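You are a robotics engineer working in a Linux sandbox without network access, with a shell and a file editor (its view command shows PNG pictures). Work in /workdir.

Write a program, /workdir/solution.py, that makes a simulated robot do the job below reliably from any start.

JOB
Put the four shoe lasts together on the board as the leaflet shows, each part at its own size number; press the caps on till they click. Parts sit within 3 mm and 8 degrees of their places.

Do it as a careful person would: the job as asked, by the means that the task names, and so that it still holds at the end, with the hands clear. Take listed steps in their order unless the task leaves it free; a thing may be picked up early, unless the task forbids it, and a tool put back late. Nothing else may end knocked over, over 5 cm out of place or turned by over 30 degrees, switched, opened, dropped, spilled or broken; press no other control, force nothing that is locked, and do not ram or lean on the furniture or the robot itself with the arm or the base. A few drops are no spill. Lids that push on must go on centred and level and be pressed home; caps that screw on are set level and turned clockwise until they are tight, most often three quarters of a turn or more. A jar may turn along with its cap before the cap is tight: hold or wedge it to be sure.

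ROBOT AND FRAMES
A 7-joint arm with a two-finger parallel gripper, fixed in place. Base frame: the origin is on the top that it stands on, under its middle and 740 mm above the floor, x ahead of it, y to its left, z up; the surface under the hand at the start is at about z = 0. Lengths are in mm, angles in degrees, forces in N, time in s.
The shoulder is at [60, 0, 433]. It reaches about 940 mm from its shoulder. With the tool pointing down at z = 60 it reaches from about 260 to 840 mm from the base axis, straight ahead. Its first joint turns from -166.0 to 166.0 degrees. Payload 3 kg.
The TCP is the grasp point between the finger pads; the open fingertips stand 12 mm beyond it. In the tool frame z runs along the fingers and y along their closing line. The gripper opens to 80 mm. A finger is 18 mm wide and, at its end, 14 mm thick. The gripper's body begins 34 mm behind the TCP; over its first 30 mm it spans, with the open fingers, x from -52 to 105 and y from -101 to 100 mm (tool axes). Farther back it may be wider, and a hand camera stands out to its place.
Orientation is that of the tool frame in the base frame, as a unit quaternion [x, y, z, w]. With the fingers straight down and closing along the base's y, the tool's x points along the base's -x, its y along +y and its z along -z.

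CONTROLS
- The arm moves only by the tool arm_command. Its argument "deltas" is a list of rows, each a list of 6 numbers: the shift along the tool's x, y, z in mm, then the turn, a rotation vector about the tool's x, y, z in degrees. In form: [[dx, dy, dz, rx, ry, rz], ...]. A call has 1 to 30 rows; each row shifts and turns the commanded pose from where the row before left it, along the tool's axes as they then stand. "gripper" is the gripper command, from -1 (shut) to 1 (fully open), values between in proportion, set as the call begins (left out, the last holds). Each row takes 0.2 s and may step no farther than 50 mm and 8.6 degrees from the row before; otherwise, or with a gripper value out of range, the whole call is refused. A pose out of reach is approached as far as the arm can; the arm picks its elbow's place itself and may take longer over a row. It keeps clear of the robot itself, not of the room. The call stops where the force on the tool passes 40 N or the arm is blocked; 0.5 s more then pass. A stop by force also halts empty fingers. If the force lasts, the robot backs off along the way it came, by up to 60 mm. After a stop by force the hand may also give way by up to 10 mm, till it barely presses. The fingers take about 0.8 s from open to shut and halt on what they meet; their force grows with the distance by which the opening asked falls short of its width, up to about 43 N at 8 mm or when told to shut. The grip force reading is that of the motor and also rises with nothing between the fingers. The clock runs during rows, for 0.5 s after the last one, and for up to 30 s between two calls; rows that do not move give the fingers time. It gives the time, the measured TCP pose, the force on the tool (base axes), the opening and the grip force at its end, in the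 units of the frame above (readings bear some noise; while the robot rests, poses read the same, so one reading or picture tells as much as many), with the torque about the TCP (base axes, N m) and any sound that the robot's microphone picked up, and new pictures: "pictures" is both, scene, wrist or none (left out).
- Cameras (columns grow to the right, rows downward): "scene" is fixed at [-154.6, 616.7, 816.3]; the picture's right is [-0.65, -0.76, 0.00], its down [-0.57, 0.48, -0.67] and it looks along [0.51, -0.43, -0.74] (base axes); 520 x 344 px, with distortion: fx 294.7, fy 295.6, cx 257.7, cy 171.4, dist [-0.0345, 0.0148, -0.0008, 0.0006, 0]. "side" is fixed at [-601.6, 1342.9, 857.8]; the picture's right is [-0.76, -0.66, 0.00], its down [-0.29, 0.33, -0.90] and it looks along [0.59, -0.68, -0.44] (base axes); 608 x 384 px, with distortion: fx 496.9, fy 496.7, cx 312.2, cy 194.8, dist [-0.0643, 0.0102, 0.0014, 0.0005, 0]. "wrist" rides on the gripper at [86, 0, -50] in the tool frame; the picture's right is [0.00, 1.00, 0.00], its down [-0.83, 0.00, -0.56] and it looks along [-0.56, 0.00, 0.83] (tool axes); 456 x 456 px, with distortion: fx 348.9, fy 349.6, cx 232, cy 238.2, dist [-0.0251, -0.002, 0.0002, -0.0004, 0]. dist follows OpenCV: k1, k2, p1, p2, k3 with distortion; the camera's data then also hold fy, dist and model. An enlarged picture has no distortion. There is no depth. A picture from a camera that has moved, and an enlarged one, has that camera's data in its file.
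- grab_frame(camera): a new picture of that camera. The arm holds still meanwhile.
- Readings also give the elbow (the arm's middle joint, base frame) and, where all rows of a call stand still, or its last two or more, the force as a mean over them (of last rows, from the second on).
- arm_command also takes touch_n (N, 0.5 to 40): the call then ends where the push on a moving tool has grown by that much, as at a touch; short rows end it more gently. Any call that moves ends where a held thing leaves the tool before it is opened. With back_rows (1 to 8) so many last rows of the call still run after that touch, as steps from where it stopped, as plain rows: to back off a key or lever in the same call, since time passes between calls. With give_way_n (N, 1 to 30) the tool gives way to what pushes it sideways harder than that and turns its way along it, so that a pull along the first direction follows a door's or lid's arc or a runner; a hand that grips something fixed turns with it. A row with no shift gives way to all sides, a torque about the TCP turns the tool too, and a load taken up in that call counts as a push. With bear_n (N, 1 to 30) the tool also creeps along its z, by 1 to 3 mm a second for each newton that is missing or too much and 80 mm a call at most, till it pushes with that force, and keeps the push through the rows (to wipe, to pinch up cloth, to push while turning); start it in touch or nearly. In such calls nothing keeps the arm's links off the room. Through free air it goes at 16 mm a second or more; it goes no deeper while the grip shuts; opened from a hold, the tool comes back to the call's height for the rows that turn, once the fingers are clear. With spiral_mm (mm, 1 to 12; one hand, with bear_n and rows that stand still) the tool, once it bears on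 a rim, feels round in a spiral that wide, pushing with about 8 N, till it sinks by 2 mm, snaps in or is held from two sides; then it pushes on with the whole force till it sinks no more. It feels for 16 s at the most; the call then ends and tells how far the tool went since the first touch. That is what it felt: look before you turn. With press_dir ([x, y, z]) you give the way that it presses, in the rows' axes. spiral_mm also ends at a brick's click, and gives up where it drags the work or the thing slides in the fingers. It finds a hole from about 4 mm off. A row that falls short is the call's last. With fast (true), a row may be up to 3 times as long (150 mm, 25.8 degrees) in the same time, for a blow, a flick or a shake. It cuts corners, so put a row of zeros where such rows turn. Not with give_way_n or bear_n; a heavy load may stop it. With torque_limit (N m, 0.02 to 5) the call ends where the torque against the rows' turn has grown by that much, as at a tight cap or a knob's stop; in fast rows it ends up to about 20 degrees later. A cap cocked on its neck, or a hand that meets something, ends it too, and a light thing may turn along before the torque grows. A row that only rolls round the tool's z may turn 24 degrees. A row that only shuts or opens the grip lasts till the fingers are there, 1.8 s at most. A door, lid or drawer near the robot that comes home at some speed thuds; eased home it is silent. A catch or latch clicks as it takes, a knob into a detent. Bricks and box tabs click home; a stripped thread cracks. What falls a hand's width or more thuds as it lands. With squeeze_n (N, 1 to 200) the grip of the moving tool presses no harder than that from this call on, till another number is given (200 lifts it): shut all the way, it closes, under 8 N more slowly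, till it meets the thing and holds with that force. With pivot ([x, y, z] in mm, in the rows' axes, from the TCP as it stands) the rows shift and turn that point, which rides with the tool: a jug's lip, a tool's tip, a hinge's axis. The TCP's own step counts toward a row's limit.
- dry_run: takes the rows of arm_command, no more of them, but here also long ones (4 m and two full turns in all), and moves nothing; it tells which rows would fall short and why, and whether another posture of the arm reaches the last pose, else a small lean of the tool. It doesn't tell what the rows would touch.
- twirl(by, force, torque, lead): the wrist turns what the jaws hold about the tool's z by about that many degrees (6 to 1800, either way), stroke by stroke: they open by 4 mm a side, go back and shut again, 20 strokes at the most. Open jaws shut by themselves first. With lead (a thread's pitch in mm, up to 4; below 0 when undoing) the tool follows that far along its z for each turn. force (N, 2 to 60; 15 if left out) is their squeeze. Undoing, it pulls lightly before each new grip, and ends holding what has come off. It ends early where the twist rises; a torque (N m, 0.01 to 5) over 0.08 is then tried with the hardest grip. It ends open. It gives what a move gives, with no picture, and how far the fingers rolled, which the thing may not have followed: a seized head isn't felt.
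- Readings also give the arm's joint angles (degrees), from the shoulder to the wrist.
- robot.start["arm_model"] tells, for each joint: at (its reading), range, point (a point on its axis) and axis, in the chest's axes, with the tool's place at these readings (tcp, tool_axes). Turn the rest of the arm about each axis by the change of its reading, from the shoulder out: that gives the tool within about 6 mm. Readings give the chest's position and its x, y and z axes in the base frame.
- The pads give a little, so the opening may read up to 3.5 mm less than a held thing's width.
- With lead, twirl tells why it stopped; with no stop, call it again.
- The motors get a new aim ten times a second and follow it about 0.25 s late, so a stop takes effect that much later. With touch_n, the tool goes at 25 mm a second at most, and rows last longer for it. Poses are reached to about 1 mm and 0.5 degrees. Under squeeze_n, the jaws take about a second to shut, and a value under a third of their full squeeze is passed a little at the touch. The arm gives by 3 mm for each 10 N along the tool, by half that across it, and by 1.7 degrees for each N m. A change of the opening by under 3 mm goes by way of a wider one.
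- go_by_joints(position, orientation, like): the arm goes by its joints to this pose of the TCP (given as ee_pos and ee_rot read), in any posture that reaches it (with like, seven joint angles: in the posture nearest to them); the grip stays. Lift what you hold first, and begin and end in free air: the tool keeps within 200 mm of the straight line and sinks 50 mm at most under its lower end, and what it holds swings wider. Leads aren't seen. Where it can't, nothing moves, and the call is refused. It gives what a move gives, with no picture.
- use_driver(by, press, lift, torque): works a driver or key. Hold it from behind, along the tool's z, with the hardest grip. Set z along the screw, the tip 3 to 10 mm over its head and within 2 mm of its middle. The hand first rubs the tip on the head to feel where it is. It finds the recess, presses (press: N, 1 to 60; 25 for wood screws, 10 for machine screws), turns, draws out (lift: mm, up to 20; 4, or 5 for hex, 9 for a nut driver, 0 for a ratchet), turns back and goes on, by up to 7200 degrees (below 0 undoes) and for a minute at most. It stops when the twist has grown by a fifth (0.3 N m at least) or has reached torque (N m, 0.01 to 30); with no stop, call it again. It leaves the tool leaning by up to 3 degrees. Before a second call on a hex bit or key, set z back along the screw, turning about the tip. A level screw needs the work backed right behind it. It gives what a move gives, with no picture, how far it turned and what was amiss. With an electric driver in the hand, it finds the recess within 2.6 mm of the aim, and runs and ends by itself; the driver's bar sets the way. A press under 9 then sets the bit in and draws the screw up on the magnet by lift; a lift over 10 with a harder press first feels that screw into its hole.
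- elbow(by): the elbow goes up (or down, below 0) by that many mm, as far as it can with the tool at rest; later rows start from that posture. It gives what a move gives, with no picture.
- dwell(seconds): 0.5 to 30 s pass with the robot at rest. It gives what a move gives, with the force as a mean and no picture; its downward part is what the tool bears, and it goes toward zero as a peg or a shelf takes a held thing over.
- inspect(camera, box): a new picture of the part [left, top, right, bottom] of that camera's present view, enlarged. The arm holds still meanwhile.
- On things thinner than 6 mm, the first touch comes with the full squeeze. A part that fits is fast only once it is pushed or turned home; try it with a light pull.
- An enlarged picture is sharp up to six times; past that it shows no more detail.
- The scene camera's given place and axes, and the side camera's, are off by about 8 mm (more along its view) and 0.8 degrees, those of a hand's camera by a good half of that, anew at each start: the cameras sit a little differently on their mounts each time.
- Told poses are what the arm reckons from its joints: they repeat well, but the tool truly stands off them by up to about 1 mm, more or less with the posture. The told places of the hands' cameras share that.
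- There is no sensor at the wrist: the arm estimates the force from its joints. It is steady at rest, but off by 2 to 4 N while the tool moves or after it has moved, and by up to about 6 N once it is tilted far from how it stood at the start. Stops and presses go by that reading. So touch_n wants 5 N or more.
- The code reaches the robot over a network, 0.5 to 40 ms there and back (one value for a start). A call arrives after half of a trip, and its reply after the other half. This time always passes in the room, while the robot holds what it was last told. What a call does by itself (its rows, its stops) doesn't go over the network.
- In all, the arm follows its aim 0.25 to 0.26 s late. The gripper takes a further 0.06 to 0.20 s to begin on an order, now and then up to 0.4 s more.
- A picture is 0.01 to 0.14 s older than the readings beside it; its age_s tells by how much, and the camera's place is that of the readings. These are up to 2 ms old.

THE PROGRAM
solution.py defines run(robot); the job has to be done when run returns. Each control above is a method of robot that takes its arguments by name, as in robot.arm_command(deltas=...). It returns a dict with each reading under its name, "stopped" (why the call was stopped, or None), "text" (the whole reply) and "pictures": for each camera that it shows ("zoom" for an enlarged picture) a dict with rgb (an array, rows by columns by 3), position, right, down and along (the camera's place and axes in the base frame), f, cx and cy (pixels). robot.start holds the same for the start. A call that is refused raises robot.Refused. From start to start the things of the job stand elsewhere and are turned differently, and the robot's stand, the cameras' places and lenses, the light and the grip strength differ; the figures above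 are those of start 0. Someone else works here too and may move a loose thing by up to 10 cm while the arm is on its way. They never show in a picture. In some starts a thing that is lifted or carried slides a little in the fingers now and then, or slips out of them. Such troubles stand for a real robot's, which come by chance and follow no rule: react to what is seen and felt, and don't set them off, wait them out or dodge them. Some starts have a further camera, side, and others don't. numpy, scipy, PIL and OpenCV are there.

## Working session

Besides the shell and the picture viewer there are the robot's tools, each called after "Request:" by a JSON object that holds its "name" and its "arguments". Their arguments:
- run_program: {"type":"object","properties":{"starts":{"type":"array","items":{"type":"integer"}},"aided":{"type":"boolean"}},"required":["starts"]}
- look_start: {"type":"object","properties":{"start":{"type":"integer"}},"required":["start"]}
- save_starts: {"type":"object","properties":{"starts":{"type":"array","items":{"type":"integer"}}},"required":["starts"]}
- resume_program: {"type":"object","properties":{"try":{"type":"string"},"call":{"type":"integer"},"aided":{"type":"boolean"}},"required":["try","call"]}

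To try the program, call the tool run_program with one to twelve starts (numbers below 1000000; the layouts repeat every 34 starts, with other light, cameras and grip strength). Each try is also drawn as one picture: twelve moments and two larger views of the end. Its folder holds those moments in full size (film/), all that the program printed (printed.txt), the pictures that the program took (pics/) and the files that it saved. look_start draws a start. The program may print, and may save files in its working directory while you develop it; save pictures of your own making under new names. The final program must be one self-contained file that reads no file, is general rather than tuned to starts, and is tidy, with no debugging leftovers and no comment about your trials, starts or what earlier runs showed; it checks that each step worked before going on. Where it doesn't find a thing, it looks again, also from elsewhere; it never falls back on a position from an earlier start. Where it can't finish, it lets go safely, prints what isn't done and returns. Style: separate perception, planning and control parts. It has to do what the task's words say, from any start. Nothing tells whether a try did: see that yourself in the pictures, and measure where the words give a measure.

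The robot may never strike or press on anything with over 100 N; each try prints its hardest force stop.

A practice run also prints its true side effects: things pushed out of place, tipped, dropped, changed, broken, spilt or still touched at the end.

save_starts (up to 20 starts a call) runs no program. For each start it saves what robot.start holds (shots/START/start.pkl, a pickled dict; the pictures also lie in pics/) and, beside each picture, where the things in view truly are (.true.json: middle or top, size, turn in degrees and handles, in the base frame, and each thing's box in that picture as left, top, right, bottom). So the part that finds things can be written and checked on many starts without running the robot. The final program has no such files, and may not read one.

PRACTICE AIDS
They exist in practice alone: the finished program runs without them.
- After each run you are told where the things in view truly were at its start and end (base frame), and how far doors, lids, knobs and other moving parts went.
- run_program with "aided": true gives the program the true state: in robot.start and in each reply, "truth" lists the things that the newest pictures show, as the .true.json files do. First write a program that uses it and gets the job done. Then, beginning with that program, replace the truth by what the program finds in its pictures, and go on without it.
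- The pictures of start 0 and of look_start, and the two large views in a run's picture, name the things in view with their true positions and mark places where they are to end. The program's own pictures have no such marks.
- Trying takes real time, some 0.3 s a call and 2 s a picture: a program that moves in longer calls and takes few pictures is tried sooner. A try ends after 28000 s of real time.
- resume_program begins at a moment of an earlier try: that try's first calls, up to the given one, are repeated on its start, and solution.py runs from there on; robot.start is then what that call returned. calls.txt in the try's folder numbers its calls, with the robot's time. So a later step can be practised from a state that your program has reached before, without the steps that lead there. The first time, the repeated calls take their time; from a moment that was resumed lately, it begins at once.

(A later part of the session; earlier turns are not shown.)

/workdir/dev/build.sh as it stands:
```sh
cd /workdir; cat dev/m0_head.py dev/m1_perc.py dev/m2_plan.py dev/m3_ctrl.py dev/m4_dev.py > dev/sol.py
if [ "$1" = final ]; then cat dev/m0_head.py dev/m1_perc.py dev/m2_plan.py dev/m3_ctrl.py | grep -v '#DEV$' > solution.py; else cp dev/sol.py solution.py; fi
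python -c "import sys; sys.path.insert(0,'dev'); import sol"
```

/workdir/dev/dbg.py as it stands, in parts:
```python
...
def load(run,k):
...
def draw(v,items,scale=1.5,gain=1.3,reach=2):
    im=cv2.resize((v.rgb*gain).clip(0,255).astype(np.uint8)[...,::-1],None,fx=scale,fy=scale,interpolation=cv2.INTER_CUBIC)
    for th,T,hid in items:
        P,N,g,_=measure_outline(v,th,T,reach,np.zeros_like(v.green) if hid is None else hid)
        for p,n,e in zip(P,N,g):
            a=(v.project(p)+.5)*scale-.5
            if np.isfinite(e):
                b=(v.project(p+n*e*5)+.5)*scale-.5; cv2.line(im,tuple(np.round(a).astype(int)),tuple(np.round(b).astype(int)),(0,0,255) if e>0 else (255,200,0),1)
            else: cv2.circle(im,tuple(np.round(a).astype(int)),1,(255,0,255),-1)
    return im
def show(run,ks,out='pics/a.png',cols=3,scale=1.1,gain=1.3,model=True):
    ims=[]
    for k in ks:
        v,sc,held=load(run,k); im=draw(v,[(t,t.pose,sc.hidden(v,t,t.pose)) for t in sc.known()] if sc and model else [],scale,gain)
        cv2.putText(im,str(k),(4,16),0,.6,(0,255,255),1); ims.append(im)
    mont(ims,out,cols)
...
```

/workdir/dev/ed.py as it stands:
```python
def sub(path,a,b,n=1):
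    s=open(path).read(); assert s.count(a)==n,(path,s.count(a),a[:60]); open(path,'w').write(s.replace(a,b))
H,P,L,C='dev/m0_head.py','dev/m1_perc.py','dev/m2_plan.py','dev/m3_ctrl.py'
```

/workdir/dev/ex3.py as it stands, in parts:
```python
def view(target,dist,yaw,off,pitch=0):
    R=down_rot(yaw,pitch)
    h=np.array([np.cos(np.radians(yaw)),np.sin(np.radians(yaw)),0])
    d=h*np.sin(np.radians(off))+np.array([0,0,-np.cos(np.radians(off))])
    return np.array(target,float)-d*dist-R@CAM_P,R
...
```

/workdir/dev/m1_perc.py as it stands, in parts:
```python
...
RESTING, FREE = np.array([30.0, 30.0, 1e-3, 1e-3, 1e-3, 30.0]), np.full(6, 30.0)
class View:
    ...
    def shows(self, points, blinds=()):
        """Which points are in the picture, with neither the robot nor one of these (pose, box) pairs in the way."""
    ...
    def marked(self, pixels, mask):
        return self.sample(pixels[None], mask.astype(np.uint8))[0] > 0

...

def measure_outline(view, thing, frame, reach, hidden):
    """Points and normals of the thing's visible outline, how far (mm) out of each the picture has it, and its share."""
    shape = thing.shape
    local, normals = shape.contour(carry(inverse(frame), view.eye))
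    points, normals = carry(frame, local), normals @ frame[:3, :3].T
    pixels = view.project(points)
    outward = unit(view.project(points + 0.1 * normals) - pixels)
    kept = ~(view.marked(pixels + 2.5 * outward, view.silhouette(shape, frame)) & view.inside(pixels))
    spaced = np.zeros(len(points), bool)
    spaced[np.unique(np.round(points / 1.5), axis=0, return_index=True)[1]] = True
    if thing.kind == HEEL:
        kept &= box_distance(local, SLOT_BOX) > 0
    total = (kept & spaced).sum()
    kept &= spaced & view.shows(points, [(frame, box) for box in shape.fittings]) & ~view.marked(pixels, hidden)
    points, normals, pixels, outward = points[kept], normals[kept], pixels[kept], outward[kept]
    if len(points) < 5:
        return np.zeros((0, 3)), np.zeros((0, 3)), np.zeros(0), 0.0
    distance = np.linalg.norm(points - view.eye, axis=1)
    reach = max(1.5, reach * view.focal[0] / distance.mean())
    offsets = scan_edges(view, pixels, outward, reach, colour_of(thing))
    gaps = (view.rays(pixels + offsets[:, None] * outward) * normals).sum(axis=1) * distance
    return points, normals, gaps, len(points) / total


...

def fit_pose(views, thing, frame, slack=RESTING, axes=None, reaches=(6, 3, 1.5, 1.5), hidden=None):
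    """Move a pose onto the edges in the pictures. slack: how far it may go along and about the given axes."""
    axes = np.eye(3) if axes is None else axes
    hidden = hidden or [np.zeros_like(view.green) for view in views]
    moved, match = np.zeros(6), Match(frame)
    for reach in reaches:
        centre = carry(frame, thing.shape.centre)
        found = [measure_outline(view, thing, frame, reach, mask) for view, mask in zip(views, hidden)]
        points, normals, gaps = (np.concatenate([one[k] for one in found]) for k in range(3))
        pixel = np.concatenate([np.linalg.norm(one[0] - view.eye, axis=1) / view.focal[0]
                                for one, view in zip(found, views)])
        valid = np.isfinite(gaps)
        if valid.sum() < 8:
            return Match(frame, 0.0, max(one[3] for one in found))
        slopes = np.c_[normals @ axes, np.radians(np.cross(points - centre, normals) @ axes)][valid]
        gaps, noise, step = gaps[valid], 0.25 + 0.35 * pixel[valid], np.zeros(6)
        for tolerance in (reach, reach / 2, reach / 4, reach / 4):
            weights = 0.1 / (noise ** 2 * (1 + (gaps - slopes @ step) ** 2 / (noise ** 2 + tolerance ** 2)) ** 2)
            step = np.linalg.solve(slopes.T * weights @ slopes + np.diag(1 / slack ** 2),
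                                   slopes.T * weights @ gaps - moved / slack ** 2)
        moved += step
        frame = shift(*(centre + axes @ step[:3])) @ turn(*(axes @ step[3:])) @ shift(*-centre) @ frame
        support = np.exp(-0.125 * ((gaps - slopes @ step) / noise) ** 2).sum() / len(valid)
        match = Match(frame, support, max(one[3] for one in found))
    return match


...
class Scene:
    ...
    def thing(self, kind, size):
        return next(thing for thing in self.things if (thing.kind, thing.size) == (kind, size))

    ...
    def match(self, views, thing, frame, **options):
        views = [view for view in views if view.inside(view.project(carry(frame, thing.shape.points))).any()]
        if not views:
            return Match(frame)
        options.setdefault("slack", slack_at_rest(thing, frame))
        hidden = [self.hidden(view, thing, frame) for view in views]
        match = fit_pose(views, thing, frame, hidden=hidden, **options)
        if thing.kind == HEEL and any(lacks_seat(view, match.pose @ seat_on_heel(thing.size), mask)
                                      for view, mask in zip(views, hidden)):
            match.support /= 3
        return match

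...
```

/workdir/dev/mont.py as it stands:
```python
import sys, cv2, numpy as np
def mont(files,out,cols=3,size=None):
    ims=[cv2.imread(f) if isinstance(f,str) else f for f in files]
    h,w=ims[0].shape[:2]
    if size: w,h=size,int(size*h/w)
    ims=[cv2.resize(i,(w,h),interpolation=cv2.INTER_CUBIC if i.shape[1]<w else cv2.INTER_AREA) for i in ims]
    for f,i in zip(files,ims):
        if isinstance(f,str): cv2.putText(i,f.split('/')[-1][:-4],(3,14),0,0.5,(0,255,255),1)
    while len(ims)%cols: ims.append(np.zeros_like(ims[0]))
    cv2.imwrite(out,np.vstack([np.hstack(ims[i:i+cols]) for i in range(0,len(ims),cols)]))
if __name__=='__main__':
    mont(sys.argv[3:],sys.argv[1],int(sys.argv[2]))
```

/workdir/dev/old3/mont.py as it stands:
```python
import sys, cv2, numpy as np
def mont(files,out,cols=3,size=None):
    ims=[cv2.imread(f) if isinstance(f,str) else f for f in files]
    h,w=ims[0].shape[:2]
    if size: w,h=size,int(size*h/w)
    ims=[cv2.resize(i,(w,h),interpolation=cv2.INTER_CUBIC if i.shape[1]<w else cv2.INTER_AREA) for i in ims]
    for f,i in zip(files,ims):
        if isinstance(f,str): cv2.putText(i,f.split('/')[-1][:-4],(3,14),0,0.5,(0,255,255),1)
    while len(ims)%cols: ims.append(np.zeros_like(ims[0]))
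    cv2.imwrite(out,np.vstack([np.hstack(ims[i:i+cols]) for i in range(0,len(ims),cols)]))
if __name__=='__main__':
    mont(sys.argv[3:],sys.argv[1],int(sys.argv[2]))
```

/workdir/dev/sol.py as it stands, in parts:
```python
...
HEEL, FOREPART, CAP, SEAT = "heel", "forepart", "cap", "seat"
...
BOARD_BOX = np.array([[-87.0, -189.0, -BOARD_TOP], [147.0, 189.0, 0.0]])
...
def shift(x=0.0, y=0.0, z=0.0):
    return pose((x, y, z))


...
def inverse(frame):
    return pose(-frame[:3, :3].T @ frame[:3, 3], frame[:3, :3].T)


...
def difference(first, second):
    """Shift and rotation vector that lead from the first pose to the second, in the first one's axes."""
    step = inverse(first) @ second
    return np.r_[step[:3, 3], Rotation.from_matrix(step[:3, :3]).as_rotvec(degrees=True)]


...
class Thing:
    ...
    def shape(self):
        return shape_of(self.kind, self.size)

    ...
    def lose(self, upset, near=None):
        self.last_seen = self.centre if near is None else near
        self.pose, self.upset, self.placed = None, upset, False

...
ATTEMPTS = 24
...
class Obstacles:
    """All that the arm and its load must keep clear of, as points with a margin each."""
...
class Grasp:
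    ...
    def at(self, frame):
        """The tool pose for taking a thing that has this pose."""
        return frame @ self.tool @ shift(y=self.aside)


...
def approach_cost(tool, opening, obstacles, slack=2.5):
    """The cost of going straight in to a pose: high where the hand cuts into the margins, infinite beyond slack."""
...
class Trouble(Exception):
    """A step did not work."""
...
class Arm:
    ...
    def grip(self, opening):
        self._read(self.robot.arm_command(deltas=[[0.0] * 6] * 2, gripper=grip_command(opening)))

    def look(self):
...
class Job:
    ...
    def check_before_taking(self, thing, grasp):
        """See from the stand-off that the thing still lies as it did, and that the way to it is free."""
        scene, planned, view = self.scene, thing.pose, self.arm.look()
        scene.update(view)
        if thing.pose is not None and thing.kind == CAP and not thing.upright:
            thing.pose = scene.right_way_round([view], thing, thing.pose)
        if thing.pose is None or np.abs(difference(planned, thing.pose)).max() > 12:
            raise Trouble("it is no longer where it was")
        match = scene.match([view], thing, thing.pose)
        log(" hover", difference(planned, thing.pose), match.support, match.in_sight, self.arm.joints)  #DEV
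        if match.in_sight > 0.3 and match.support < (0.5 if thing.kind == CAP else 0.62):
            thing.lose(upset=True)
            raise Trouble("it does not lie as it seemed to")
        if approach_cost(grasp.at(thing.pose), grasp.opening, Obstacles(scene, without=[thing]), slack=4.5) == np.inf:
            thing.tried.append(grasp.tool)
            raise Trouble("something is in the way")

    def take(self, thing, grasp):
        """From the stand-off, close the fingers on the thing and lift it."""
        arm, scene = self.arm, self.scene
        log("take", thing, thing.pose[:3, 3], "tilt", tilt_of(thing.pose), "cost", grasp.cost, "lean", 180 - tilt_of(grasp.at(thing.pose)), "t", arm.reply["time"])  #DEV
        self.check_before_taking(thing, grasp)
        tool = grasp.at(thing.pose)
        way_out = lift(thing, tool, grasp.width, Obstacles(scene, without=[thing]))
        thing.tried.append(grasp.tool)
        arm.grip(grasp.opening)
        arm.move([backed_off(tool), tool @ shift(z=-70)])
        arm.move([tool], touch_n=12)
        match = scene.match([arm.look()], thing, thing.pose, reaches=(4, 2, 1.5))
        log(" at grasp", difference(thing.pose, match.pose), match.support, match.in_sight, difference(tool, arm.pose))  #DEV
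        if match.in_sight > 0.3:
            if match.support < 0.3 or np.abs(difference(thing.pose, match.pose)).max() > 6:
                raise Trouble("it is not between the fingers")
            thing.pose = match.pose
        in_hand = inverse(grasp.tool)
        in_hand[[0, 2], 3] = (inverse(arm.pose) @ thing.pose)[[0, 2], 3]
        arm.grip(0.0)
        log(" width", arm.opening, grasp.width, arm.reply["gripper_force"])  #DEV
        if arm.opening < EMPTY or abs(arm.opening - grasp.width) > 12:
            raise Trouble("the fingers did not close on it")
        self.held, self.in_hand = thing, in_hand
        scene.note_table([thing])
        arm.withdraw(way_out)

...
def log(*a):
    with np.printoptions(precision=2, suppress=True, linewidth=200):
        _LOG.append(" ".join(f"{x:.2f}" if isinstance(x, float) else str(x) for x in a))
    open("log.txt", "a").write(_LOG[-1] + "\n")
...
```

```bash
cd /workdir && export OMP_NUM_THREADS=1 OPENBLAS_NUM_THREADS=1 && grep -n "fit_pose\|measure_outline" dev/m*.py dev/dbg.py | cut -c1-150; cat > /tmp/e.py <<'E'
import sys; sys.path.insert(0,'dev')
from ed import *
sub(P,"def measure_outline(view, thing, frame, reach, hidden):","def measure_outline(view, thing, frame, reach, hidden, blinds):")
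sub(P,"""    kept &= spaced & view.shows(points, [(frame, box) for box in shape.fittings]) & ~view.marked(pixels, hidden)
""","""    kept &= spaced & ~view.marked(pixels, hidden)
    kept &= view.shows(points, blinds + [(frame, box) for box in shape.fittings])
""")
sub(P,"def fit_pose(views, thing, frame, slack=RESTING, axes=None, reaches=(6, 3, 1.5, 1.5), hidden=None):","def fit_pose(views, thing, frame, hidden, blinds, slack, axes=None, reaches=(6, 3, 1.5, 1.5)):")
sub(P,"    hidden = hidden or [np.zeros_like(view.green) for view in views]\n","")
sub(P,"measure_outline(view, thing, frame, reach, mask) for","measure_outline(view, thing, frame, reach, mask, blinds) for")
sub(P,"match = fit_pose(views, thing, frame, hidden=hidden, **options)","match = fit_pose(views, thing, frame, hidden, [(self.board @ shift(z=-2.5), BOARD_BOX)], **options)")
sub(C,'''        if match.in_sight > 0.3 and match.support < (0.5 if thing.kind == CAP else 0.62):
            thing.lose(upset=True)
            raise Trouble("it does not lie as it seemed to")
        if approach_cost(grasp.at(thing.pose), grasp.opening, Obstacles(scene, without=[thing]), slack=4.5) == np.inf:
            thing.tried.append(grasp.tool)
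            raise Trouble("something is in the way")
''','''        thing.tried.append(grasp.tool)
        if match.in_sight > 0.3 and match.support < (0.5 if thing.kind == CAP else 0.62):
            thing.lose(upset=True)
            raise Trouble("it does not lie as it seemed to")
        if approach_cost(grasp.at(thing.pose), grasp.opening, Obstacles(scene, without=[thing]), slack=4.5) == np.inf:
            raise Trouble("something is in the way")

    def check_before_closing(self, thing):
        """See that the thing lies between the open fingers. The view of a cap is often too flat to tell."""
        match = self.scene.match([self.arm.look()], thing, thing.pose, reaches=(4, 2, 1.5))
        log(" at grasp", difference(thing.pose, match.pose), match.support, match.in_sight)  #DEV
        if match.in_sight < 0.3:
            return
        if match.support > 0.3 and np.abs(difference(thing.pose, match.pose)).max() < (3 if thing.kind == CAP else 6):
            thing.pose = match.pose
        elif thing.kind != CAP and thing.failures < ATTEMPTS / 3:
            raise Trouble("it is not between the fingers")
''')
s=open(C).read(); a=s.index("        match = scene.match([arm.look()], thing, thing.pose, reaches=(4, 2, 1.5))"); b=s.index("        in_hand = inverse(grasp.tool)\n")
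open(C,'w').write(s[:a]+"        self.check_before_closing(thing)\n"+s[b:])
sub(C,"        thing.tried.append(grasp.tool)\n        arm.grip(grasp.opening)","        arm.grip(grasp.opening)")
sub('dev/dbg.py',"if hid is None else hid)","if hid is None else hid,[])")
E
python /tmp/e.py && sh dev/build.sh && python - <<'E'
import sys; sys.path.insert(0,'dev')
from dbg import *
for run,k,kind,z in (('024_start1',123,CAP,25),('024_start8',52,HEEL,27),('024_start8',54,HEEL,27),('024_start8',55,HEEL,27),('024_start8',60,HEEL,27)):
    v,sc,_=load(run,k); th=sc.thing(kind,z); m=sc.match([v],th,th.pose,reaches=(4,2,1.5)); print(k,m.support,m.in_sight,difference(th.pose,m.pose))
show('024_start8',[51,52,54,55,57,60],gain=1.6)
E
```

```text
dev/m1_perc.py:333:def measure_outline(view, thing, frame, reach, hidden):
dev/m1_perc.py:363:def fit_pose(views, thing, frame, slack=RESTING, axes=None, reaches=(6, 3, 1.5, 1.5), hidden=None):
dev/m1_perc.py:370:        found = [measure_outline(view, thing, frame, reach, mask) for view, mask in zip(views, hidden)]
dev/m1_perc.py:538:        match = fit_pose(views, thing, frame, hidden=hidden, **options)
dev/dbg.py:21:        P,N,g,_=measure_outline(v,th,T,reach,np.zeros_like(v.green) if hid is None else hid)
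123 0.0 0.17307692307692307 [0. 0. 0. 0. 0. 0.]
52 0.9971551156797699 0.13924050632911392 [ 0.1  -0.59 -0.    0.    0.    0.51]
54 0.9873612454446618 0.25287356321839083 [-0.02 -2.6   0.    0.   -0.   -2.18]
55 0.0 0.0 [0. 0. 0. 0. 0. 0.]
60 0.9992088687462645 0.1375 [ 0.06 -0.62  0.    0.    0.    0.38]
```

View /workdir/pics/a.png

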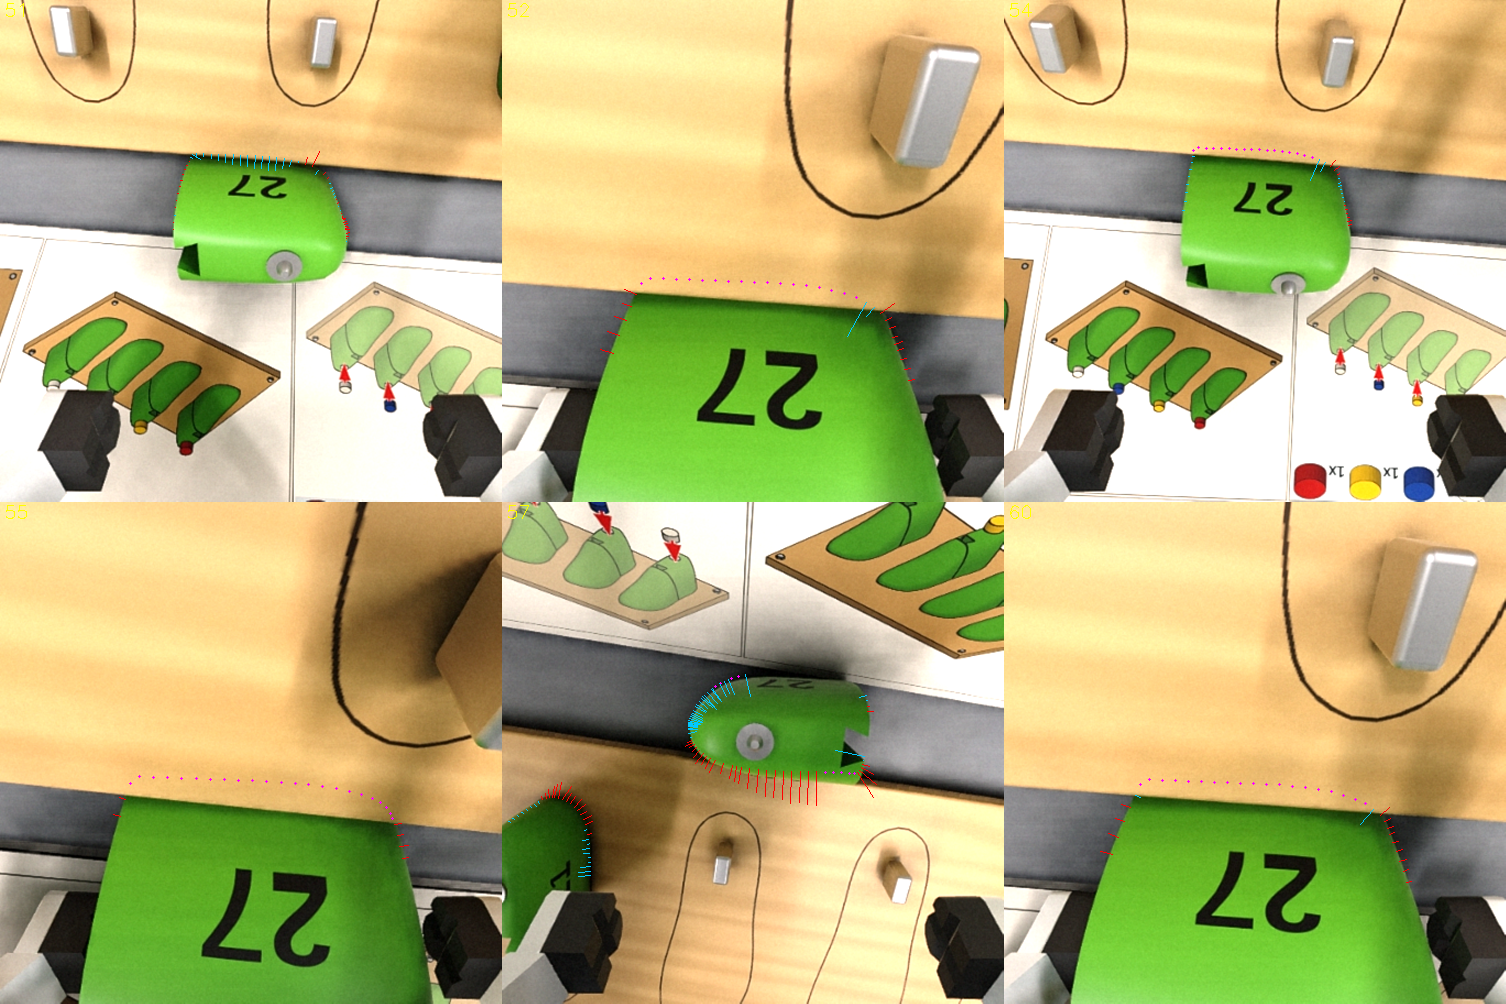

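```bash
cd /workdir && sh dev/build.sh && cmp solution.py dev/sol.py
```

```text
(no output)
```

Request:
{"name": "run_program", "arguments": {"starts": [16,19,21,23,25,26,28,30,31,32,33]}}

```text
start 16: the program ran to its end; ended at 430 s after 358 calls; force stops 0; side effects: none; picture: runs/025_start16/film.png
truly, at the start (base frame, mm): heel block middle [176.0, -348.0, 30.0], turned -106.0 degrees; last forepart middle [154.0, 407.0, 25.0], turned 73.0 degrees; heel block middle [352.0, 366.0, 32.0], turned -129.0 degrees; last forepart middle [64.0, -304.0, 27.0], turned -52.0 degrees; heel block middle [510.0, -419.0, 33.0], turned 76.0 degrees; last forepart middle [275.0, 505.0, 28.0], turned -92.0 degrees; heel block middle [466.0, 383.0, 35.0], turned -105.0 degrees; last forepart middle [310.0, -319.0, 30.0], turned -63.0 degrees; size cap middle [177.0, 280.0, 6.0], turned -14.0 degrees; size cap middle [302.0, -207.0, 6.0], turned -37.0 degrees; size cap middle [423.0, -259.0, 6.0], turned 122.0 degrees; size cap middle [333.0, 267.0, 6.0], turned 139.0 degrees; leaflet middle [544.0, 17.0, 133.0], turned -91.0 degrees
truly, at the end (base frame, mm): heel block middle [338.0, 168.0, 44.0], turned -90.0 degrees; last forepart middle [272.0, 169.0, 39.0], turned -89.0 degrees; heel block middle [341.0, 76.0, 46.0], turned -89.0 degrees; last forepart middle [269.0, 77.0, 41.0], turned -90.0 degrees; heel block middle [344.0, -16.0, 47.0], turned -89.0 degrees; last forepart middle [264.0, -16.0, 42.0], turned -89.0 degrees; heel block middle [346.0, -108.0, 49.0], turned -90.0 degrees; last forepart middle [261.0, -107.0, 44.0], turned -89.0 degrees; size cap middle [343.0, 168.0, 75.0], turned 135.0 degrees; size cap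 middle [346.0, 76.0, 78.0], turned 13.0 degrees; size cap middle [350.0, -16.0, 81.0], turned 21.0 degrees; size cap middle [353.0, -108.0, 84.0], turned 9.0 degrees; leaflet middle [544.0, 17.0, 133.0], turned -91.0 degrees
All four lasts are together.

start 19: the program ran to its end; ended at 654 s after 505 calls; force stops 0; side effects: none; picture: runs/025_start19/film.png
truly, at the start (base frame, mm): heel block middle [240.0, -183.0, 30.0], turned 147.0 degrees; last forepart middle [498.0, 552.0, 25.0], turned -112.0 degrees; heel block middle [63.0, 451.0, 32.0], turned 160.0 degrees; last forepart middle [380.0, -205.0, 27.0], turned -122.0 degrees; heel block middle [284.0, -390.0, 33.0], turned -18.0 degrees; last forepart middle [384.0, 435.0, 28.0], turned -20.0 degrees; heel block middle [171.0, 354.0, 35.0], turned 97.0 degrees; last forepart middle [481.0, -357.0, 30.0], turned 161.0 degrees; size cap middle [251.0, 417.0, 6.0], turned -2.0 degrees; size cap middle [168.0, -297.0, 6.0], turned -171.0 degrees; size cap middle [300.0, -120.0, 6.0], turned -152.0 degrees; size cap middle [519.0, 404.0, 6.0], turned 82.0 degrees; leaflet middle [603.0, 45.0, 133.0], turned -90.0 degrees
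truly, at the end (base frame, mm): heel block middle [388.0, 268.0, 44.0], turned -90.0 degrees; last forepart middle [322.0, 269.0, 39.0], turned -90.0 degrees; heel block middle [391.0, 176.0, 46.0], turned -91.0 degrees; last forepart middle [318.0, 178.0, 41.0], turned -90.0 degrees; heel block middle [393.0, 84.0, 47.0], turned -91.0 degrees; last forepart middle [315.0, 85.0, 42.0], turned -90.0 degrees; heel block middle [396.0, -8.0, 49.0], turned -90.0 degrees; last forepart middle [310.0, -8.0, 44.0], turned -90.0 degrees; size cap middle [394.0, 268.0, 75.0], turned -62.0 degrees; size cap middle [397.0, 176.0, 78.0], turned 104.0 degrees; size cap middle [400.0, 84.0, 81.0], turned 106.0 degrees; size cap middle [403.0, -8.0, 84.0], turned 22.0 degrees; leaflet middle [604.0, 45.0, 133.0], turned -90.0 degrees
heel 21: the arm stopped: stopped in row 13: the held thing left the tool; the commanded pose is now the measured one
heel 21: the arm stopped: the held thing left the tool; the commanded pose is now the measured one
heel 21: the arm stopped: the held thing left the tool; the commanded pose is now the measured one
heel 23: the arm stopped: stopped in row 2: the held thing left the tool; the commanded pose is now the measured one
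All four lasts are together.

start 21: the program ran to its end; ended at 404 s after 362 calls; force stops 0; side effects: none; picture: runs/025_start21/film.png
truly, at the start (base frame, mm): heel block middle [480.0, -341.0, 30.0], turned 156.0 degrees; last forepart middle [323.0, 322.0, 25.0], turned 167.0 degrees; heel block middle [507.0, 302.0, 32.0], turned -124.0 degrees; last forepart middle [186.0, -422.0, 27.0], turned -53.0 degrees; heel block middle [270.0, -316.0, 33.0], turned -127.0 degrees; last forepart middle [277.0, 500.0, 28.0], turned 10.0 degrees; heel block middle [168.0, 291.0, 35.0], turned 45.0 degrees; last forepart middle [389.0, -248.0, 30.0], turned 169.0 degrees; size cap middle [419.0, 458.0, 6.0], turned 40.0 degrees; size cap middle [306.0, -224.0, 6.0], turned -160.0 degrees; size cap middle [393.0, -517.0, 6.0], turned 169.0 degrees; size cap middle [359.0, 435.0, 6.0], turned 77.0 degrees
truly, at the end (base frame, mm): heel block middle [388.0, 168.0, 44.0], turned -91.0 degrees; last forepart middle [322.0, 170.0, 39.0], turned -90.0 degrees; heel block middle [391.0, 76.0, 46.0], turned -90.0 degrees; last forepart middle [319.0, 78.0, 41.0], turned -90.0 degrees; heel block middle [393.0, -16.0, 47.0], turned -90.0 degrees; last forepart middle [314.0, -15.0, 42.0], turned -90.0 degrees; heel block middle [396.0, -108.0, 49.0], turned -89.0 degrees; last forepart middle [310.0, -108.0, 44.0], turned -90.0 degrees; size cap middle [393.0, 168.0, 75.0], turned 150.0 degrees; size cap middle [397.0, 76.0, 78.0], turned 109.0 degrees; size cap middle [400.0, -16.0, 81.0], turned 109.0 degrees; size cap middle [403.0, -108.0, 84.0], turned 88.0 degrees; leaflet middle [589.0, 25.0, 133.0], turned -91.0 degrees
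All four lasts are together.

start 23: the program ran to its end; ended at 423 s after 356 calls; force stops 0; side effects: none; picture: runs/025_start23/film.png
truly, at the start (base frame, mm): heel block middle [13.0, -284.0, 30.0], turned 17.0 degrees; last forepart middle [525.0, 90.0, 25.0], turned -64.0 degrees; heel block middle [584.0, 17.0, 32.0], turned -5.0 degrees; last forepart middle [150.0, -461.0, 27.0], turned 81.0 degrees; heel block middle [-78.0, -483.0, 33.0], turned -138.0 degrees; last forepart middle [721.0, -82.0, 28.0], turned 9.0 degrees; heel block middle [588.0, 180.0, 35.0], turned 60.0 degrees; last forepart middle [29.0, -566.0, 30.0], turned -14.0 degrees; size cap middle [415.0, 117.0, 6.0], turned 26.0 degrees; size cap middle [69.0, -245.0, 6.0], turned -116.0 degrees; size cap middle [140.0, -320.0, 6.0], turned 104.0 degrees; size cap middle [678.0, 265.0, 6.0], turned -57.0 degrees; leaflet middle [497.0, -322.0, 133.0], turned -136.0 degrees
truly, at the end (base frame, mm): heel block middle [464.0, -85.0, 44.0], turned -135.0 degrees; last forepart middle [418.0, -38.0, 39.0], turned -135.0 degrees; heel block middle [401.0, -151.0, 46.0], turned -135.0 degrees; last forepart middle [350.0, -100.0, 41.0], turned -135.0 degrees; heel block middle [338.0, -219.0, 47.0], turned -134.0 degrees; last forepart middle [282.0, -163.0, 42.0], turned -134.0 degrees; heel block middle [275.0, -286.0, 49.0], turned -135.0 degrees; last forepart middle [214.0, -224.0, 44.0], turned -134.0 degrees; size cap middle [468.0, -89.0, 75.0], turned 172.0 degrees; size cap middle [405.0, -156.0, 78.0], turned 108.0 degrees; size cap middle [342.0, -223.0, 81.0], turned 139.0 degrees; size cap middle [280.0, -291.0, 84.0], turned 77.0 degrees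; leaflet middle [497.0, -322.0, 133.0], turned -136.0 degrees
heel 21: it is not between the fingers
All four lasts are together.

start 25: the program did not end by itself; ended at 198 s after 161 calls; force stops 0; side effects: none; picture: runs/025_start25/film.png
truly, at the start (base frame, mm): heel block middle [98.0, -270.0, 30.0], turned 123.0 degrees; last forepart middle [188.0, 433.0, 25.0], turned -138.0 degrees; heel block middle [258.0, 567.0, 32.0], turned 121.0 degrees; last forepart middle [424.0, -453.0, 27.0], turned 98.0 degrees; heel block middle [295.0, -341.0, 33.0], turned -22.0 degrees; last forepart middle [333.0, 455.0, 28.0], turned 124.0 degrees; heel block middle [44.0, 301.0, 35.0], turned -50.0 degrees; last forepart middle [283.0, -186.0, 30.0], turned 101.0 degrees; size cap middle [125.0, 323.0, 6.0], turned 7.0 degrees; size cap middle [402.0, -209.0, 6.0], turned -122.0 degrees; size cap middle [188.0, -177.0, 6.0], turned -122.0 degrees; size cap middle [356.0, 545.0, 6.0], turned 112.0 degrees; leaflet middle [520.0, 99.0, 133.0], turned -92.0 degrees
truly, at the end (base frame, mm): heel block middle [338.0, 218.0, 44.0], turned -90.0 degrees; last forepart middle [188.0, 433.0, 25.0], turned -138.0 degrees; heel block middle [340.0, 126.0, 46.0], turned -90.0 degrees; last forepart middle [424.0, -453.0, 27.0], turned 98.0 degrees; heel block middle [343.0, 34.0, 47.0], turned -90.0 degrees; last forepart middle [333.0, 455.0, 28.0], turned 124.0 degrees; heel block middle [235.0, -353.0, 35.0], turned -64.0 degrees; last forepart middle [283.0, -186.0, 30.0], turned 101.0 degrees; size cap middle [125.0, 323.0, 6.0], turned 7.0 degrees; size cap middle [402.0, -209.0, 6.0], turned -122.0 degrees; size cap middle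 [188.0, -177.0, 6.0], turned -122.0 degrees; size cap middle [356.0, 545.0, 6.0], turned 112.0 degrees
heel 27: it has shifted in the fingers

start 26: the program did not end by itself; ended at 151 s after 95 calls; force stops 0; side effects: none; picture: runs/025_start26/film.png
truly, at the start (base frame, mm): heel block middle [132.0, -235.0, 30.0], turned 65.0 degrees; last forepart middle [296.0, 357.0, 25.0], turned -172.0 degrees; heel block middle [500.0, 433.0, 32.0], turned -57.0 degrees; last forepart middle [394.0, -379.0, 27.0], turned 46.0 degrees; heel block middle [496.0, -236.0, 33.0], turned 95.0 degrees; last forepart middle [488.0, 548.0, 28.0], turned -111.0 degrees; heel block middle [232.0, 547.0, 35.0], turned 86.0 degrees; last forepart middle [337.0, -247.0, 30.0], turned 131.0 degrees; size cap middle [55.0, 258.0, 6.0], turned 125.0 degrees; size cap middle [435.0, -291.0, 6.0], turned -123.0 degrees; size cap middle [581.0, -188.0, 6.0], turned 119.0 degrees; size cap middle [433.0, 300.0, 6.0], turned -125.0 degrees; leaflet middle [600.0, 61.0, 133.0], turned -91.0 degrees
truly, at the end (base frame, mm): heel block middle [148.0, 392.0, 30.0], turned 64.0 degrees; last forepart middle [296.0, 357.0, 25.0], turned -172.0 degrees; heel block middle [500.0, 433.0, 32.0], turned -57.0 degrees; last forepart middle [394.0, -379.0, 27.0], turned 46.0 degrees; heel block middle [496.0, -236.0, 33.0], turned 95.0 degrees; last forepart middle [488.0, 548.0, 28.0], turned -111.0 degrees; heel block middle [232.0, 547.0, 35.0], turned 86.0 degrees; last forepart middle [337.0, -247.0, 30.0], turned 131.0 degrees; size cap middle [55.0, 258.0, 6.0], turned 125.0 degrees; size cap middle [435.0, -291.0, 6.0], turned -123.0 degrees; size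 cap middle [581.0, -188.0, 6.0], turned 119.0 degrees; size cap middle [433.0, 300.0, 6.0], turned -125.0 degrees
heel 21: it has shifted in the fingers

start 28: the program ran to its end; ended at 523 s after 445 calls; force stops 0; side effects: none; picture: runs/025_start28/film.png
truly, at the start (base frame, mm): heel block middle [376.0, -107.0, 30.0], turned -141.0 degrees; last forepart middle [-24.0, 398.0, 25.0], turned -137.0 degrees; heel block middle [-44.0, 275.0, 32.0], turned 70.0 degrees; last forepart middle [562.0, 32.0, 27.0], turned -113.0 degrees; heel block middle [252.0, -67.0, 33.0], turned 80.0 degrees; last forepart middle [-98.0, 611.0, 28.0], turned 131.0 degrees; heel block middle [-11.0, 532.0, 35.0], turned 114.0 degrees; last forepart middle [448.0, 122.0, 30.0], turned -25.0 degrees; size cap middle [72.0, 516.0, 6.0], turned 171.0 degrees; size cap middle [571.0, 131.0, 6.0], turned -5.0 degrees; size cap middle [454.0, -182.0, 6.0], turned 74.0 degrees; size cap middle [171.0, 690.0, 6.0], turned 35.0 degrees
truly, at the end (base frame, mm): heel block middle [155.0, 393.0, 44.0], turned -45.0 degrees; last forepart middle [108.0, 348.0, 39.0], turned -45.0 degrees; heel block middle [223.0, 330.0, 46.0], turned -45.0 degrees; last forepart middle [171.0, 280.0, 41.0], turned -45.0 degrees; heel block middle [290.0, 267.0, 47.0], turned -45.0 degrees; last forepart middle [233.0, 212.0, 42.0], turned -45.0 degrees; heel block middle [356.0, 203.0, 49.0], turned -45.0 degrees; last forepart middle [295.0, 143.0, 44.0], turned -45.0 degrees; size cap middle [159.0, 397.0, 75.0], turned -32.0 degrees; size cap middle [227.0, 334.0, 78.0], turned 132.0 degrees; size cap middle [294.0, 271.0, 81.0], turned 33.0 degrees; size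 cap middle [361.0, 208.0, 84.0], turned -104.0 degrees; leaflet middle [395.0, 439.0, 133.0], turned -46.0 degrees
heel 27: it is no longer where it was
cap 25: the arm stopped: stopped in row 12: the held thing left the tool; the commanded pose is now the measured one
All four lasts are together.

start 30: the program ran to its end; ended at 1297 s after 941 calls; force stops 0; side effects: none; picture: runs/025_start30/film.png
truly, at the start (base frame, mm): heel block middle [416.0, -180.0, 30.0], turned -64.0 degrees; last forepart middle [157.0, 347.0, 25.0], turned 78.0 degrees; heel block middle [-85.0, 304.0, 32.0], turned -147.0 degrees; last forepart middle [682.0, -138.0, 27.0], turned -102.0 degrees; heel block middle [318.0, -159.0, 33.0], turned -79.0 degrees; last forepart middle [209.0, 471.0, 28.0], turned 104.0 degrees; heel block middle [127.0, 553.0, 35.0], turned 85.0 degrees; last forepart middle [573.0, -6.0, 30.0], turned 168.0 degrees; size cap middle [-10.0, 350.0, 6.0], turned 36.0 degrees; size cap middle [393.0, -311.0, 6.0], turned -102.0 degrees; size cap middle [548.0, -115.0, 6.0], turned 40.0 degrees; size cap middle [-70.0, 421.0, 6.0], turned -108.0 degrees; leaflet middle [467.0, 297.0, 133.0], turned -45.0 degrees
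truly, at the end (base frame, mm): heel block middle [226.0, 252.0, 44.0], turned -45.0 degrees; last forepart middle [179.0, 126.0, 22.0], turned 158.0 degrees; heel block middle [294.0, 188.0, 46.0], turned -44.0 degrees; last forepart middle [243.0, 137.0, 41.0], turned -44.0 degrees; heel block middle [360.0, 125.0, 47.0], turned -46.0 degrees; last forepart middle [303.0, 70.0, 42.0], turned -45.0 degrees; heel block middle [428.0, 62.0, 49.0], turned -45.0 degrees; last forepart middle [365.0, 2.0, 44.0], turned -45.0 degrees; size cap middle [230.0, 256.0, 75.0], turned -169.0 degrees; size cap middle [298.0, 192.0, 78.0], turned -84.0 degrees; size cap middle [365.0, 130.0, 81.0], turned 65.0 degrees; size cap middle [433.0, 67.0, 84.0], turned 46.0 degrees; leaflet middle [467.0, 297.0, 133.0], turned -45.0 degrees
heel 21: the arm stopped: the held thing left the tool; the commanded pose is now the measured one
forepart 21: no place for it is in reach
forepart 21: no place for it is in reach
forepart 21: no place for it is in reach
forepart 21: no place for it is in reach
forepart 21: the arm stopped: stopped in row 8: the held thing left the tool; the commanded pose is now the measured one
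forepart 21: the arm stopped: stopped in row 5: the held thing left the tool; the commanded pose is now the measured one
forepart 21: no place for it is in reach
forepart 21: the arm stopped: stopped in row 2: the held thing left the tool; the commanded pose is now the measured one
forepart 21: the hand does not get at it
forepart 21: the hand does not get at it
forepart 21: the hand does not get at it
forepart 23: it does not sit at its place
Not done: forepart 21

start 31: the program ran to its end; ended at 389 s after 353 calls; force stops 0; side effects: none; picture: runs/025_start31/film.png
truly, at the start (base frame, mm): heel block middle [124.0, -429.0, 30.0], turned -28.0 degrees; last forepart middle [419.0, 468.0, 25.0], turned -137.0 degrees; heel block middle [408.0, 267.0, 32.0], turned -23.0 degrees; last forepart middle [382.0, -398.0, 27.0], turned 161.0 degrees; heel block middle [258.0, -484.0, 33.0], turned -100.0 degrees; last forepart middle [517.0, 294.0, 28.0], turned 37.0 degrees; heel block middle [143.0, 396.0, 35.0], turned -176.0 degrees; last forepart middle [449.0, -296.0, 30.0], turned -92.0 degrees; size cap middle [258.0, 284.0, 6.0], turned 69.0 degrees; size cap middle [239.0, -283.0, 6.0], turned 103.0 degrees; size cap middle [348.0, -306.0, 6.0], turned 23.0 degrees; size cap middle [337.0, 199.0, 6.0], turned 144.0 degrees; leaflet middle [597.0, -19.0, 133.0], turned -92.0 degrees
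truly, at the end (base frame, mm): heel block middle [388.0, 118.0, 44.0], turned -89.0 degrees; last forepart middle [322.0, 119.0, 39.0], turned -90.0 degrees; heel block middle [391.0, 26.0, 46.0], turned -89.0 degrees; last forepart middle [318.0, 27.0, 41.0], turned -89.0 degrees; heel block middle [394.0, -66.0, 47.0], turned -90.0 degrees; last forepart middle [314.0, -65.0, 42.0], turned -90.0 degrees; heel block middle [396.0, -158.0, 49.0], turned -90.0 degrees; last forepart middle [310.0, -157.0, 44.0], turned -90.0 degrees; size cap middle [393.0, 118.0, 75.0], turned 10.0 degrees; size cap middle [397.0, 26.0, 78.0], turned -136.0 degrees; size cap middle [400.0, -66.0, 81.0], turned -37.0 degrees; size cap middle [403.0, -158.0, 84.0], turned 85.0 degrees; leaflet middle [597.0, -19.0, 133.0], turned -92.0 degrees
All four lasts are together.

start 32: the program ran to its end; ended at 513 s after 411 calls; force stops 0; side effects: none; picture: runs/025_start32/film.png
truly, at the start (base frame, mm): heel block middle [591.0, -356.0, 30.0], turned -168.0 degrees; last forepart middle [479.0, 413.0, 25.0], turned 59.0 degrees; heel block middle [202.0, 413.0, 32.0], turned -48.0 degrees; last forepart middle [506.0, -562.0, 27.0], turned -86.0 degrees; heel block middle [135.0, -252.0, 33.0], turned -30.0 degrees; last forepart middle [448.0, 228.0, 28.0], turned -79.0 degrees; heel block middle [296.0, 321.0, 35.0], turned 166.0 degrees; last forepart middle [350.0, -400.0, 30.0], turned -7.0 degrees; size cap middle [223.0, 222.0, 6.0], turned -55.0 degrees; size cap middle [454.0, -352.0, 6.0], turned 27.0 degrees; size cap middle [398.0, -522.0, 6.0], turned 0.0 degrees; size cap middle [235.0, 155.0, 6.0], turned 160.0 degrees
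truly, at the end (base frame, mm): heel block middle [389.0, 68.0, 44.0], turned -90.0 degrees; last forepart middle [322.0, 69.0, 39.0], turned -90.0 degrees; heel block middle [391.0, -24.0, 46.0], turned -90.0 degrees; last forepart middle [318.0, -23.0, 41.0], turned -90.0 degrees; heel block middle [394.0, -116.0, 47.0], turned -90.0 degrees; last forepart middle [315.0, -115.0, 42.0], turned -90.0 degrees; heel block middle [396.0, -208.0, 49.0], turned -90.0 degrees; last forepart middle [311.0, -208.0, 44.0], turned -90.0 degrees; size cap middle [394.0, 68.0, 75.0], turned 155.0 degrees; size cap middle [397.0, -24.0, 78.0], turned -82.0 degrees; size cap middle [400.0, -116.0, 81.0], turned 130.0 degrees; size cap middle [403.0, -208.0, 84.0], turned -49.0 degrees; leaflet middle [597.0, -50.0, 133.0], turned -89.0 degrees
forepart 21: it is not between the fingers
All four lasts are together.

start 33: the program ran to its end; ended at 470 s after 398 calls; force stops 0; side effects: none; picture: runs/025_start33/film.png
truly, at the start (base frame, mm): heel block middle [260.0, -277.0, 30.0], turned 159.0 degrees; last forepart middle [263.0, 304.0, 25.0], turned 71.0 degrees; heel block middle [477.0, 513.0, 32.0], turned 16.0 degrees; last forepart middle [183.0, -339.0, 27.0], turned 3.0 degrees; heel block middle [383.0, -265.0, 33.0], turned -142.0 degrees; last forepart middle [302.0, 399.0, 28.0], turned -84.0 degrees; heel block middle [303.0, 546.0, 35.0], turned -26.0 degrees; last forepart middle [410.0, -162.0, 30.0], turned 89.0 degrees; size cap middle [514.0, 423.0, 6.0], turned -85.0 degrees; size cap middle [550.0, -115.0, 6.0], turned 172.0 degrees; size cap middle [503.0, -301.0, 6.0], turned 173.0 degrees; size cap middle [60.0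, 448.0, 6.0], turned -32.0 degrees; leaflet middle [580.0, 160.0, 133.0], turned -92.0 degrees
truly, at the end (base frame, mm): heel block middle [388.0, 218.0, 44.0], turned -90.0 degrees; last forepart middle [322.0, 219.0, 39.0], turned -90.0 degrees; heel block middle [390.0, 126.0, 46.0], turned -90.0 degrees; last forepart middle [319.0, 127.0, 41.0], turned -90.0 degrees; heel block middle [393.0, 34.0, 47.0], turned -90.0 degrees; last forepart middle [314.0, 35.0, 42.0], turned -90.0 degrees; heel block middle [396.0, -58.0, 49.0], turned -90.0 degrees; last forepart middle [310.0, -55.0, 44.0], turned -91.0 degrees; size cap middle [393.0, 218.0, 75.0], turned -55.0 degrees; size cap middle [396.0, 126.0, 78.0], turned 92.0 degrees; size cap middle [400.0, 34.0, 81.0], turned -77.0 degrees; size cap middle [403.0, -58.0, 84.0], turned 128.0 degrees; leaflet middle [580.0, 160.0, 133.0], turned -92.0 degrees
forepart 25: it is not between the fingers
All four lasts are together.
```

```bash
cd /workdir; for s in 25 26; do echo == $s; ls runs/025_start$s; cat runs/025_start$s/printed.txt | tail -15; tail -14 runs/025_start$s/log.txt | cut -c1-200; tail -3 runs/025_start$s/calls.txt; done
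```

```text
== 25
calls.txt
film
film.png
log.txt
pics
printed.txt
solution.py
heel 27: it has shifted in the fingers
TROUBLE heel 27: it has shifted in the fingers
  [view 37 t=169.9]
 in hand [ 0.1  -0.    0.31 -0.01 -0.11 -0.03] 0.96 0.47 40.10
 set down heel 27 [ 204.21 -369.14    0.  ] -154.00 tilt 0.00 lean 36.24
 STOP [-13.  47. -34. 140. -35.  16. -33.] [241.2, -350.2, 37.6] [2.0, -0.7, 0.4] 40.10 stopped in row 2: the force on the tool changed by as much as was aske
  [view 38 t=180.4]
  [view 39 t=184.7]
search heel 27 [ 236.57 -353.36   32.12] False [ 229.53 -354.04   25.  ]
 relax [-24.2 -23.1 -39.9 153.3 -16.   61.1  13.2] [ 211.47 -304.21  318.9 ]
  [swing 1.4 1.3]
  [swing 1.3 1.3]
  [view 40 t=189.4]
  [view 41 t=192.0]
  [view 42 t=198.3]
159 192.2 s dry_run
160 198.3 s arm_command
161 198.3 s grab_frame
== 26
calls.txt
film
film.png
log.txt
pics
printed.txt
solution.py
heel 21: it has shifted in the fingers
 at grasp [-0.14  0.03 -0.06  0.3  -0.05 -0.3 ] 0.90 0.66
 width 55.40 56.00 31.90
  [view 20 t=119.3]
 in hand [ 0.02 -0.23  0.04 -0.31 -0.02  0.02] 1.00 0.48 55.40
 set down heel 21 [178.34 385.78   4.74] -12.72 tilt 19.86 lean 35.79
 STOP [  24.   63.   45.  119.  -46.   64. -155.] [153.8, 391.4, 28.2] [0.8, 1.6, 0.6] 55.40 stopped in row 2: the force on the tool changed by as much as was aske
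 relax [  23.1   57.8   51.9  112.3  -38.9   74.1 -159.1] [177.8 445.  109. ]
  [swing 1.5 1.4]
  [swing 1.4 1.4]
  [view 21 t=139.8]
search heel 21 [152.92 382.71  34.43] False [150.27 385.97  25.  ]
  [view 22 t=141.3]
  [view 23 t=145.0]
  [view 24 t=151.3]
93 145.2 s dry_run
94 151.3 s arm_command
95 151.3 s grab_frame
```

```bash
cd /workdir && grep -n "" runs/025_start30/log.txt | sed -n '/take forepart 21/,$p' | grep -v "follow\|\[view\|\[swing" | head -40 | cut -c1-220
```

```text
159:take forepart 21 [120.49 356.58   0.  ] tilt 0.00 cost 0.00 lean 0.00 t 317.80
161: hover [ 0.1 -0.5 -0.   0.   0.  -0. ] 0.98 0.92 [ 93.3  17.4  -8.2 158.7  31.7   4.7  66.4]
163: at grasp [-0.25 -0.32 -0.    0.   -0.    0.29] 0.99 0.31
164: width 45.20 46.38 28.80
165: DRY [ 98.   15.2 -13.  159.4  30.5   6.7  67.5] 31 [192.15 217.22  40.31] ld fall short: row 16 (row 16: the arm would meet the robot's body; short by 20.0 mm and 2.0 degrees; no clear posture reaches the last pose 
166: DRY [ 98.   15.2 -13.  159.4  30.5   6.7  67.5] 34 [192.15 217.22  40.31] ld fall short: row 17 (row 17: the arm would meet the robot's body; short by 20.0 mm and 0.0 degrees; no clear posture reaches the last pose 
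167: fold [ 98.   15.2 -13.  159.4  30.5   6.7  67.5] [ 25.75  13.03  44.71 157.06 145.67 -16.33  58.  ] [192.15 217.22  40.31]
171: DRY [ 24.8  13.3  45.3 156.8 145.8 -16.7  57.6] 2 [192.15 217.22  40.31]  short: row 28, 29, 30 (row 28: the arm would meet the robot's body; short by 6.0 mm and 0.0 degrees; no clear posture reaches the last pose f
172:TROUBLE forepart 21: no place for it is in reach
174: in hand [-0.19 -0.77  0.04  0.02  0.17  0.5 ] 0.94 0.31 45.20
175: relax [ 24.9  13.3  45.3 156.9 145.7 -16.7  57.6] [177.38 201.69 171.69]
180: set down forepart 21 [ 75.45 469.61   0.  ] -178.00 tilt 0.00 lean 0.00
181: STOP [ 59.  47.  21. 128. -65.  16. -43.] [55.6, 468.1, 26.4] [-0.2, -1.1, 1.6] 45.20 stopped in row 2: the force on the tool changed by as much as was aske
183: relax [ 45.5  31.1  37.3 138.1 -49.2  24.  -56.3] [ 57.1 467.5 134.8]
187:search forepart 21 [ 33.43 469.34  25.5 ] False [ 39.87 463.77  25.  ]
191: identify forepart 21 [0.95 0.55 0.46 0.4 ] 0.43 [ 75.94 468.94  -1.4 ]
192:take forepart 23 [ 719.94 -146.89    0.  ] tilt 0.00 cost 0.00 lean 0.00 t 384.90
194: hover [-3.13 -1.4   0.    0.   -0.    1.59] 0.97 0.92 [ -16.5   44.7    4.2  100.6   -5.    35.1 -175.6]
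196: at grasp [-0.01 -0.03 -0.    0.   -0.   -0.13] 0.98 0.29
197: width 47.20 48.86 28.90
199: in hand [ 0.39 -0.68 -0.54  0.03 -0.45  0.42] 0.98 0.29 47.20
201: in hand [ 0.08 -0.06 -0.05  0.07 -0.1   0.03] 0.99 0.29 47.20
207: in hand [ 0.03 -0.01  0.08  0.02  0.02 -0.01] 0.99 0.25 47.20
208: entry [ 0.49  0.3  -7.45  0.3   0.39 -0.05] [0.2, -1.5, 0.0] askew [-0.   -0.49 -0.    0.    0.   -0.75]
209: STOP [ -17.   42.   29.  154. -124.   22.  -94.] [255.7, 152.8, 42.8] [-0.6, -2.1, -0.3] 47.20 stopped in row 2: the force on the tool changed by as much as was aske
210: down [ 1.05 -0.66  0.54 -0.18 -0.04 -0.36] [-0.6, -2.1, -0.3]
214: confirm forepart 23 True [ 0.32 -0.4   0.    0.   -0.   -0.35] 0.75
215: relax [ -14.6   10.9   29.7  169.8  -86.     4.8 -123.6] [256.   152.15 142.46]
219:take forepart 25 [164.79 461.14  -0.  ] tilt 0.00 cost 0.00 lean 0.00 t 422.30
221: hover [ 0.17 -0.14  0.    0.    0.   -0.2 ] 0.99 0.93 [107.8  29.7 -27.1 136.3  39.2  21.   32.6]
223: at grasp [-0.05 -0.23 -0.    0.   -0.    0.04] 0.99 0.27
224: width 49.80 51.34 28.40
226: in hand [-0.24 -0.7   0.38 -0.    0.42  0.42] 0.93 0.29 49.80
228: in hand [ 0.22 -0.12 -0.29  0.06 -0.42  0.06] 0.97 0.28 49.80
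234: in hand [ 0.05 -0.03  0.02  0.03 -0.14  0.01] 0.97 0.23 49.80
235: entry [ 0.15 -0.52 -7.46  0.2   0.16  0.04] [0.2, -2.0, 0.1] askew [-0.   -0.02 -0.    0.    0.   -0.03]
236: STOP [  42.   42.  -29.  161.  -46.  -27. -163.] [319.8, 85.7, 43.4] [-0.8, -3.4, 8.7] 49.80 stopped in row 2: the force on the tool changed by as much as was aske
237: down [ 0.72  0.22 -0.06  0.01 -0.34 -0.06] [-0.8, -3.4, 8.7]
241: confirm forepart 25 True [-0.41  0.24 -0.    0.    0.   -0.06] 0.45
242:take forepart 27 [561.6  -53.55  -0.  ] tilt 0.00 cost 0.00 lean 0.00 t 456.40
```

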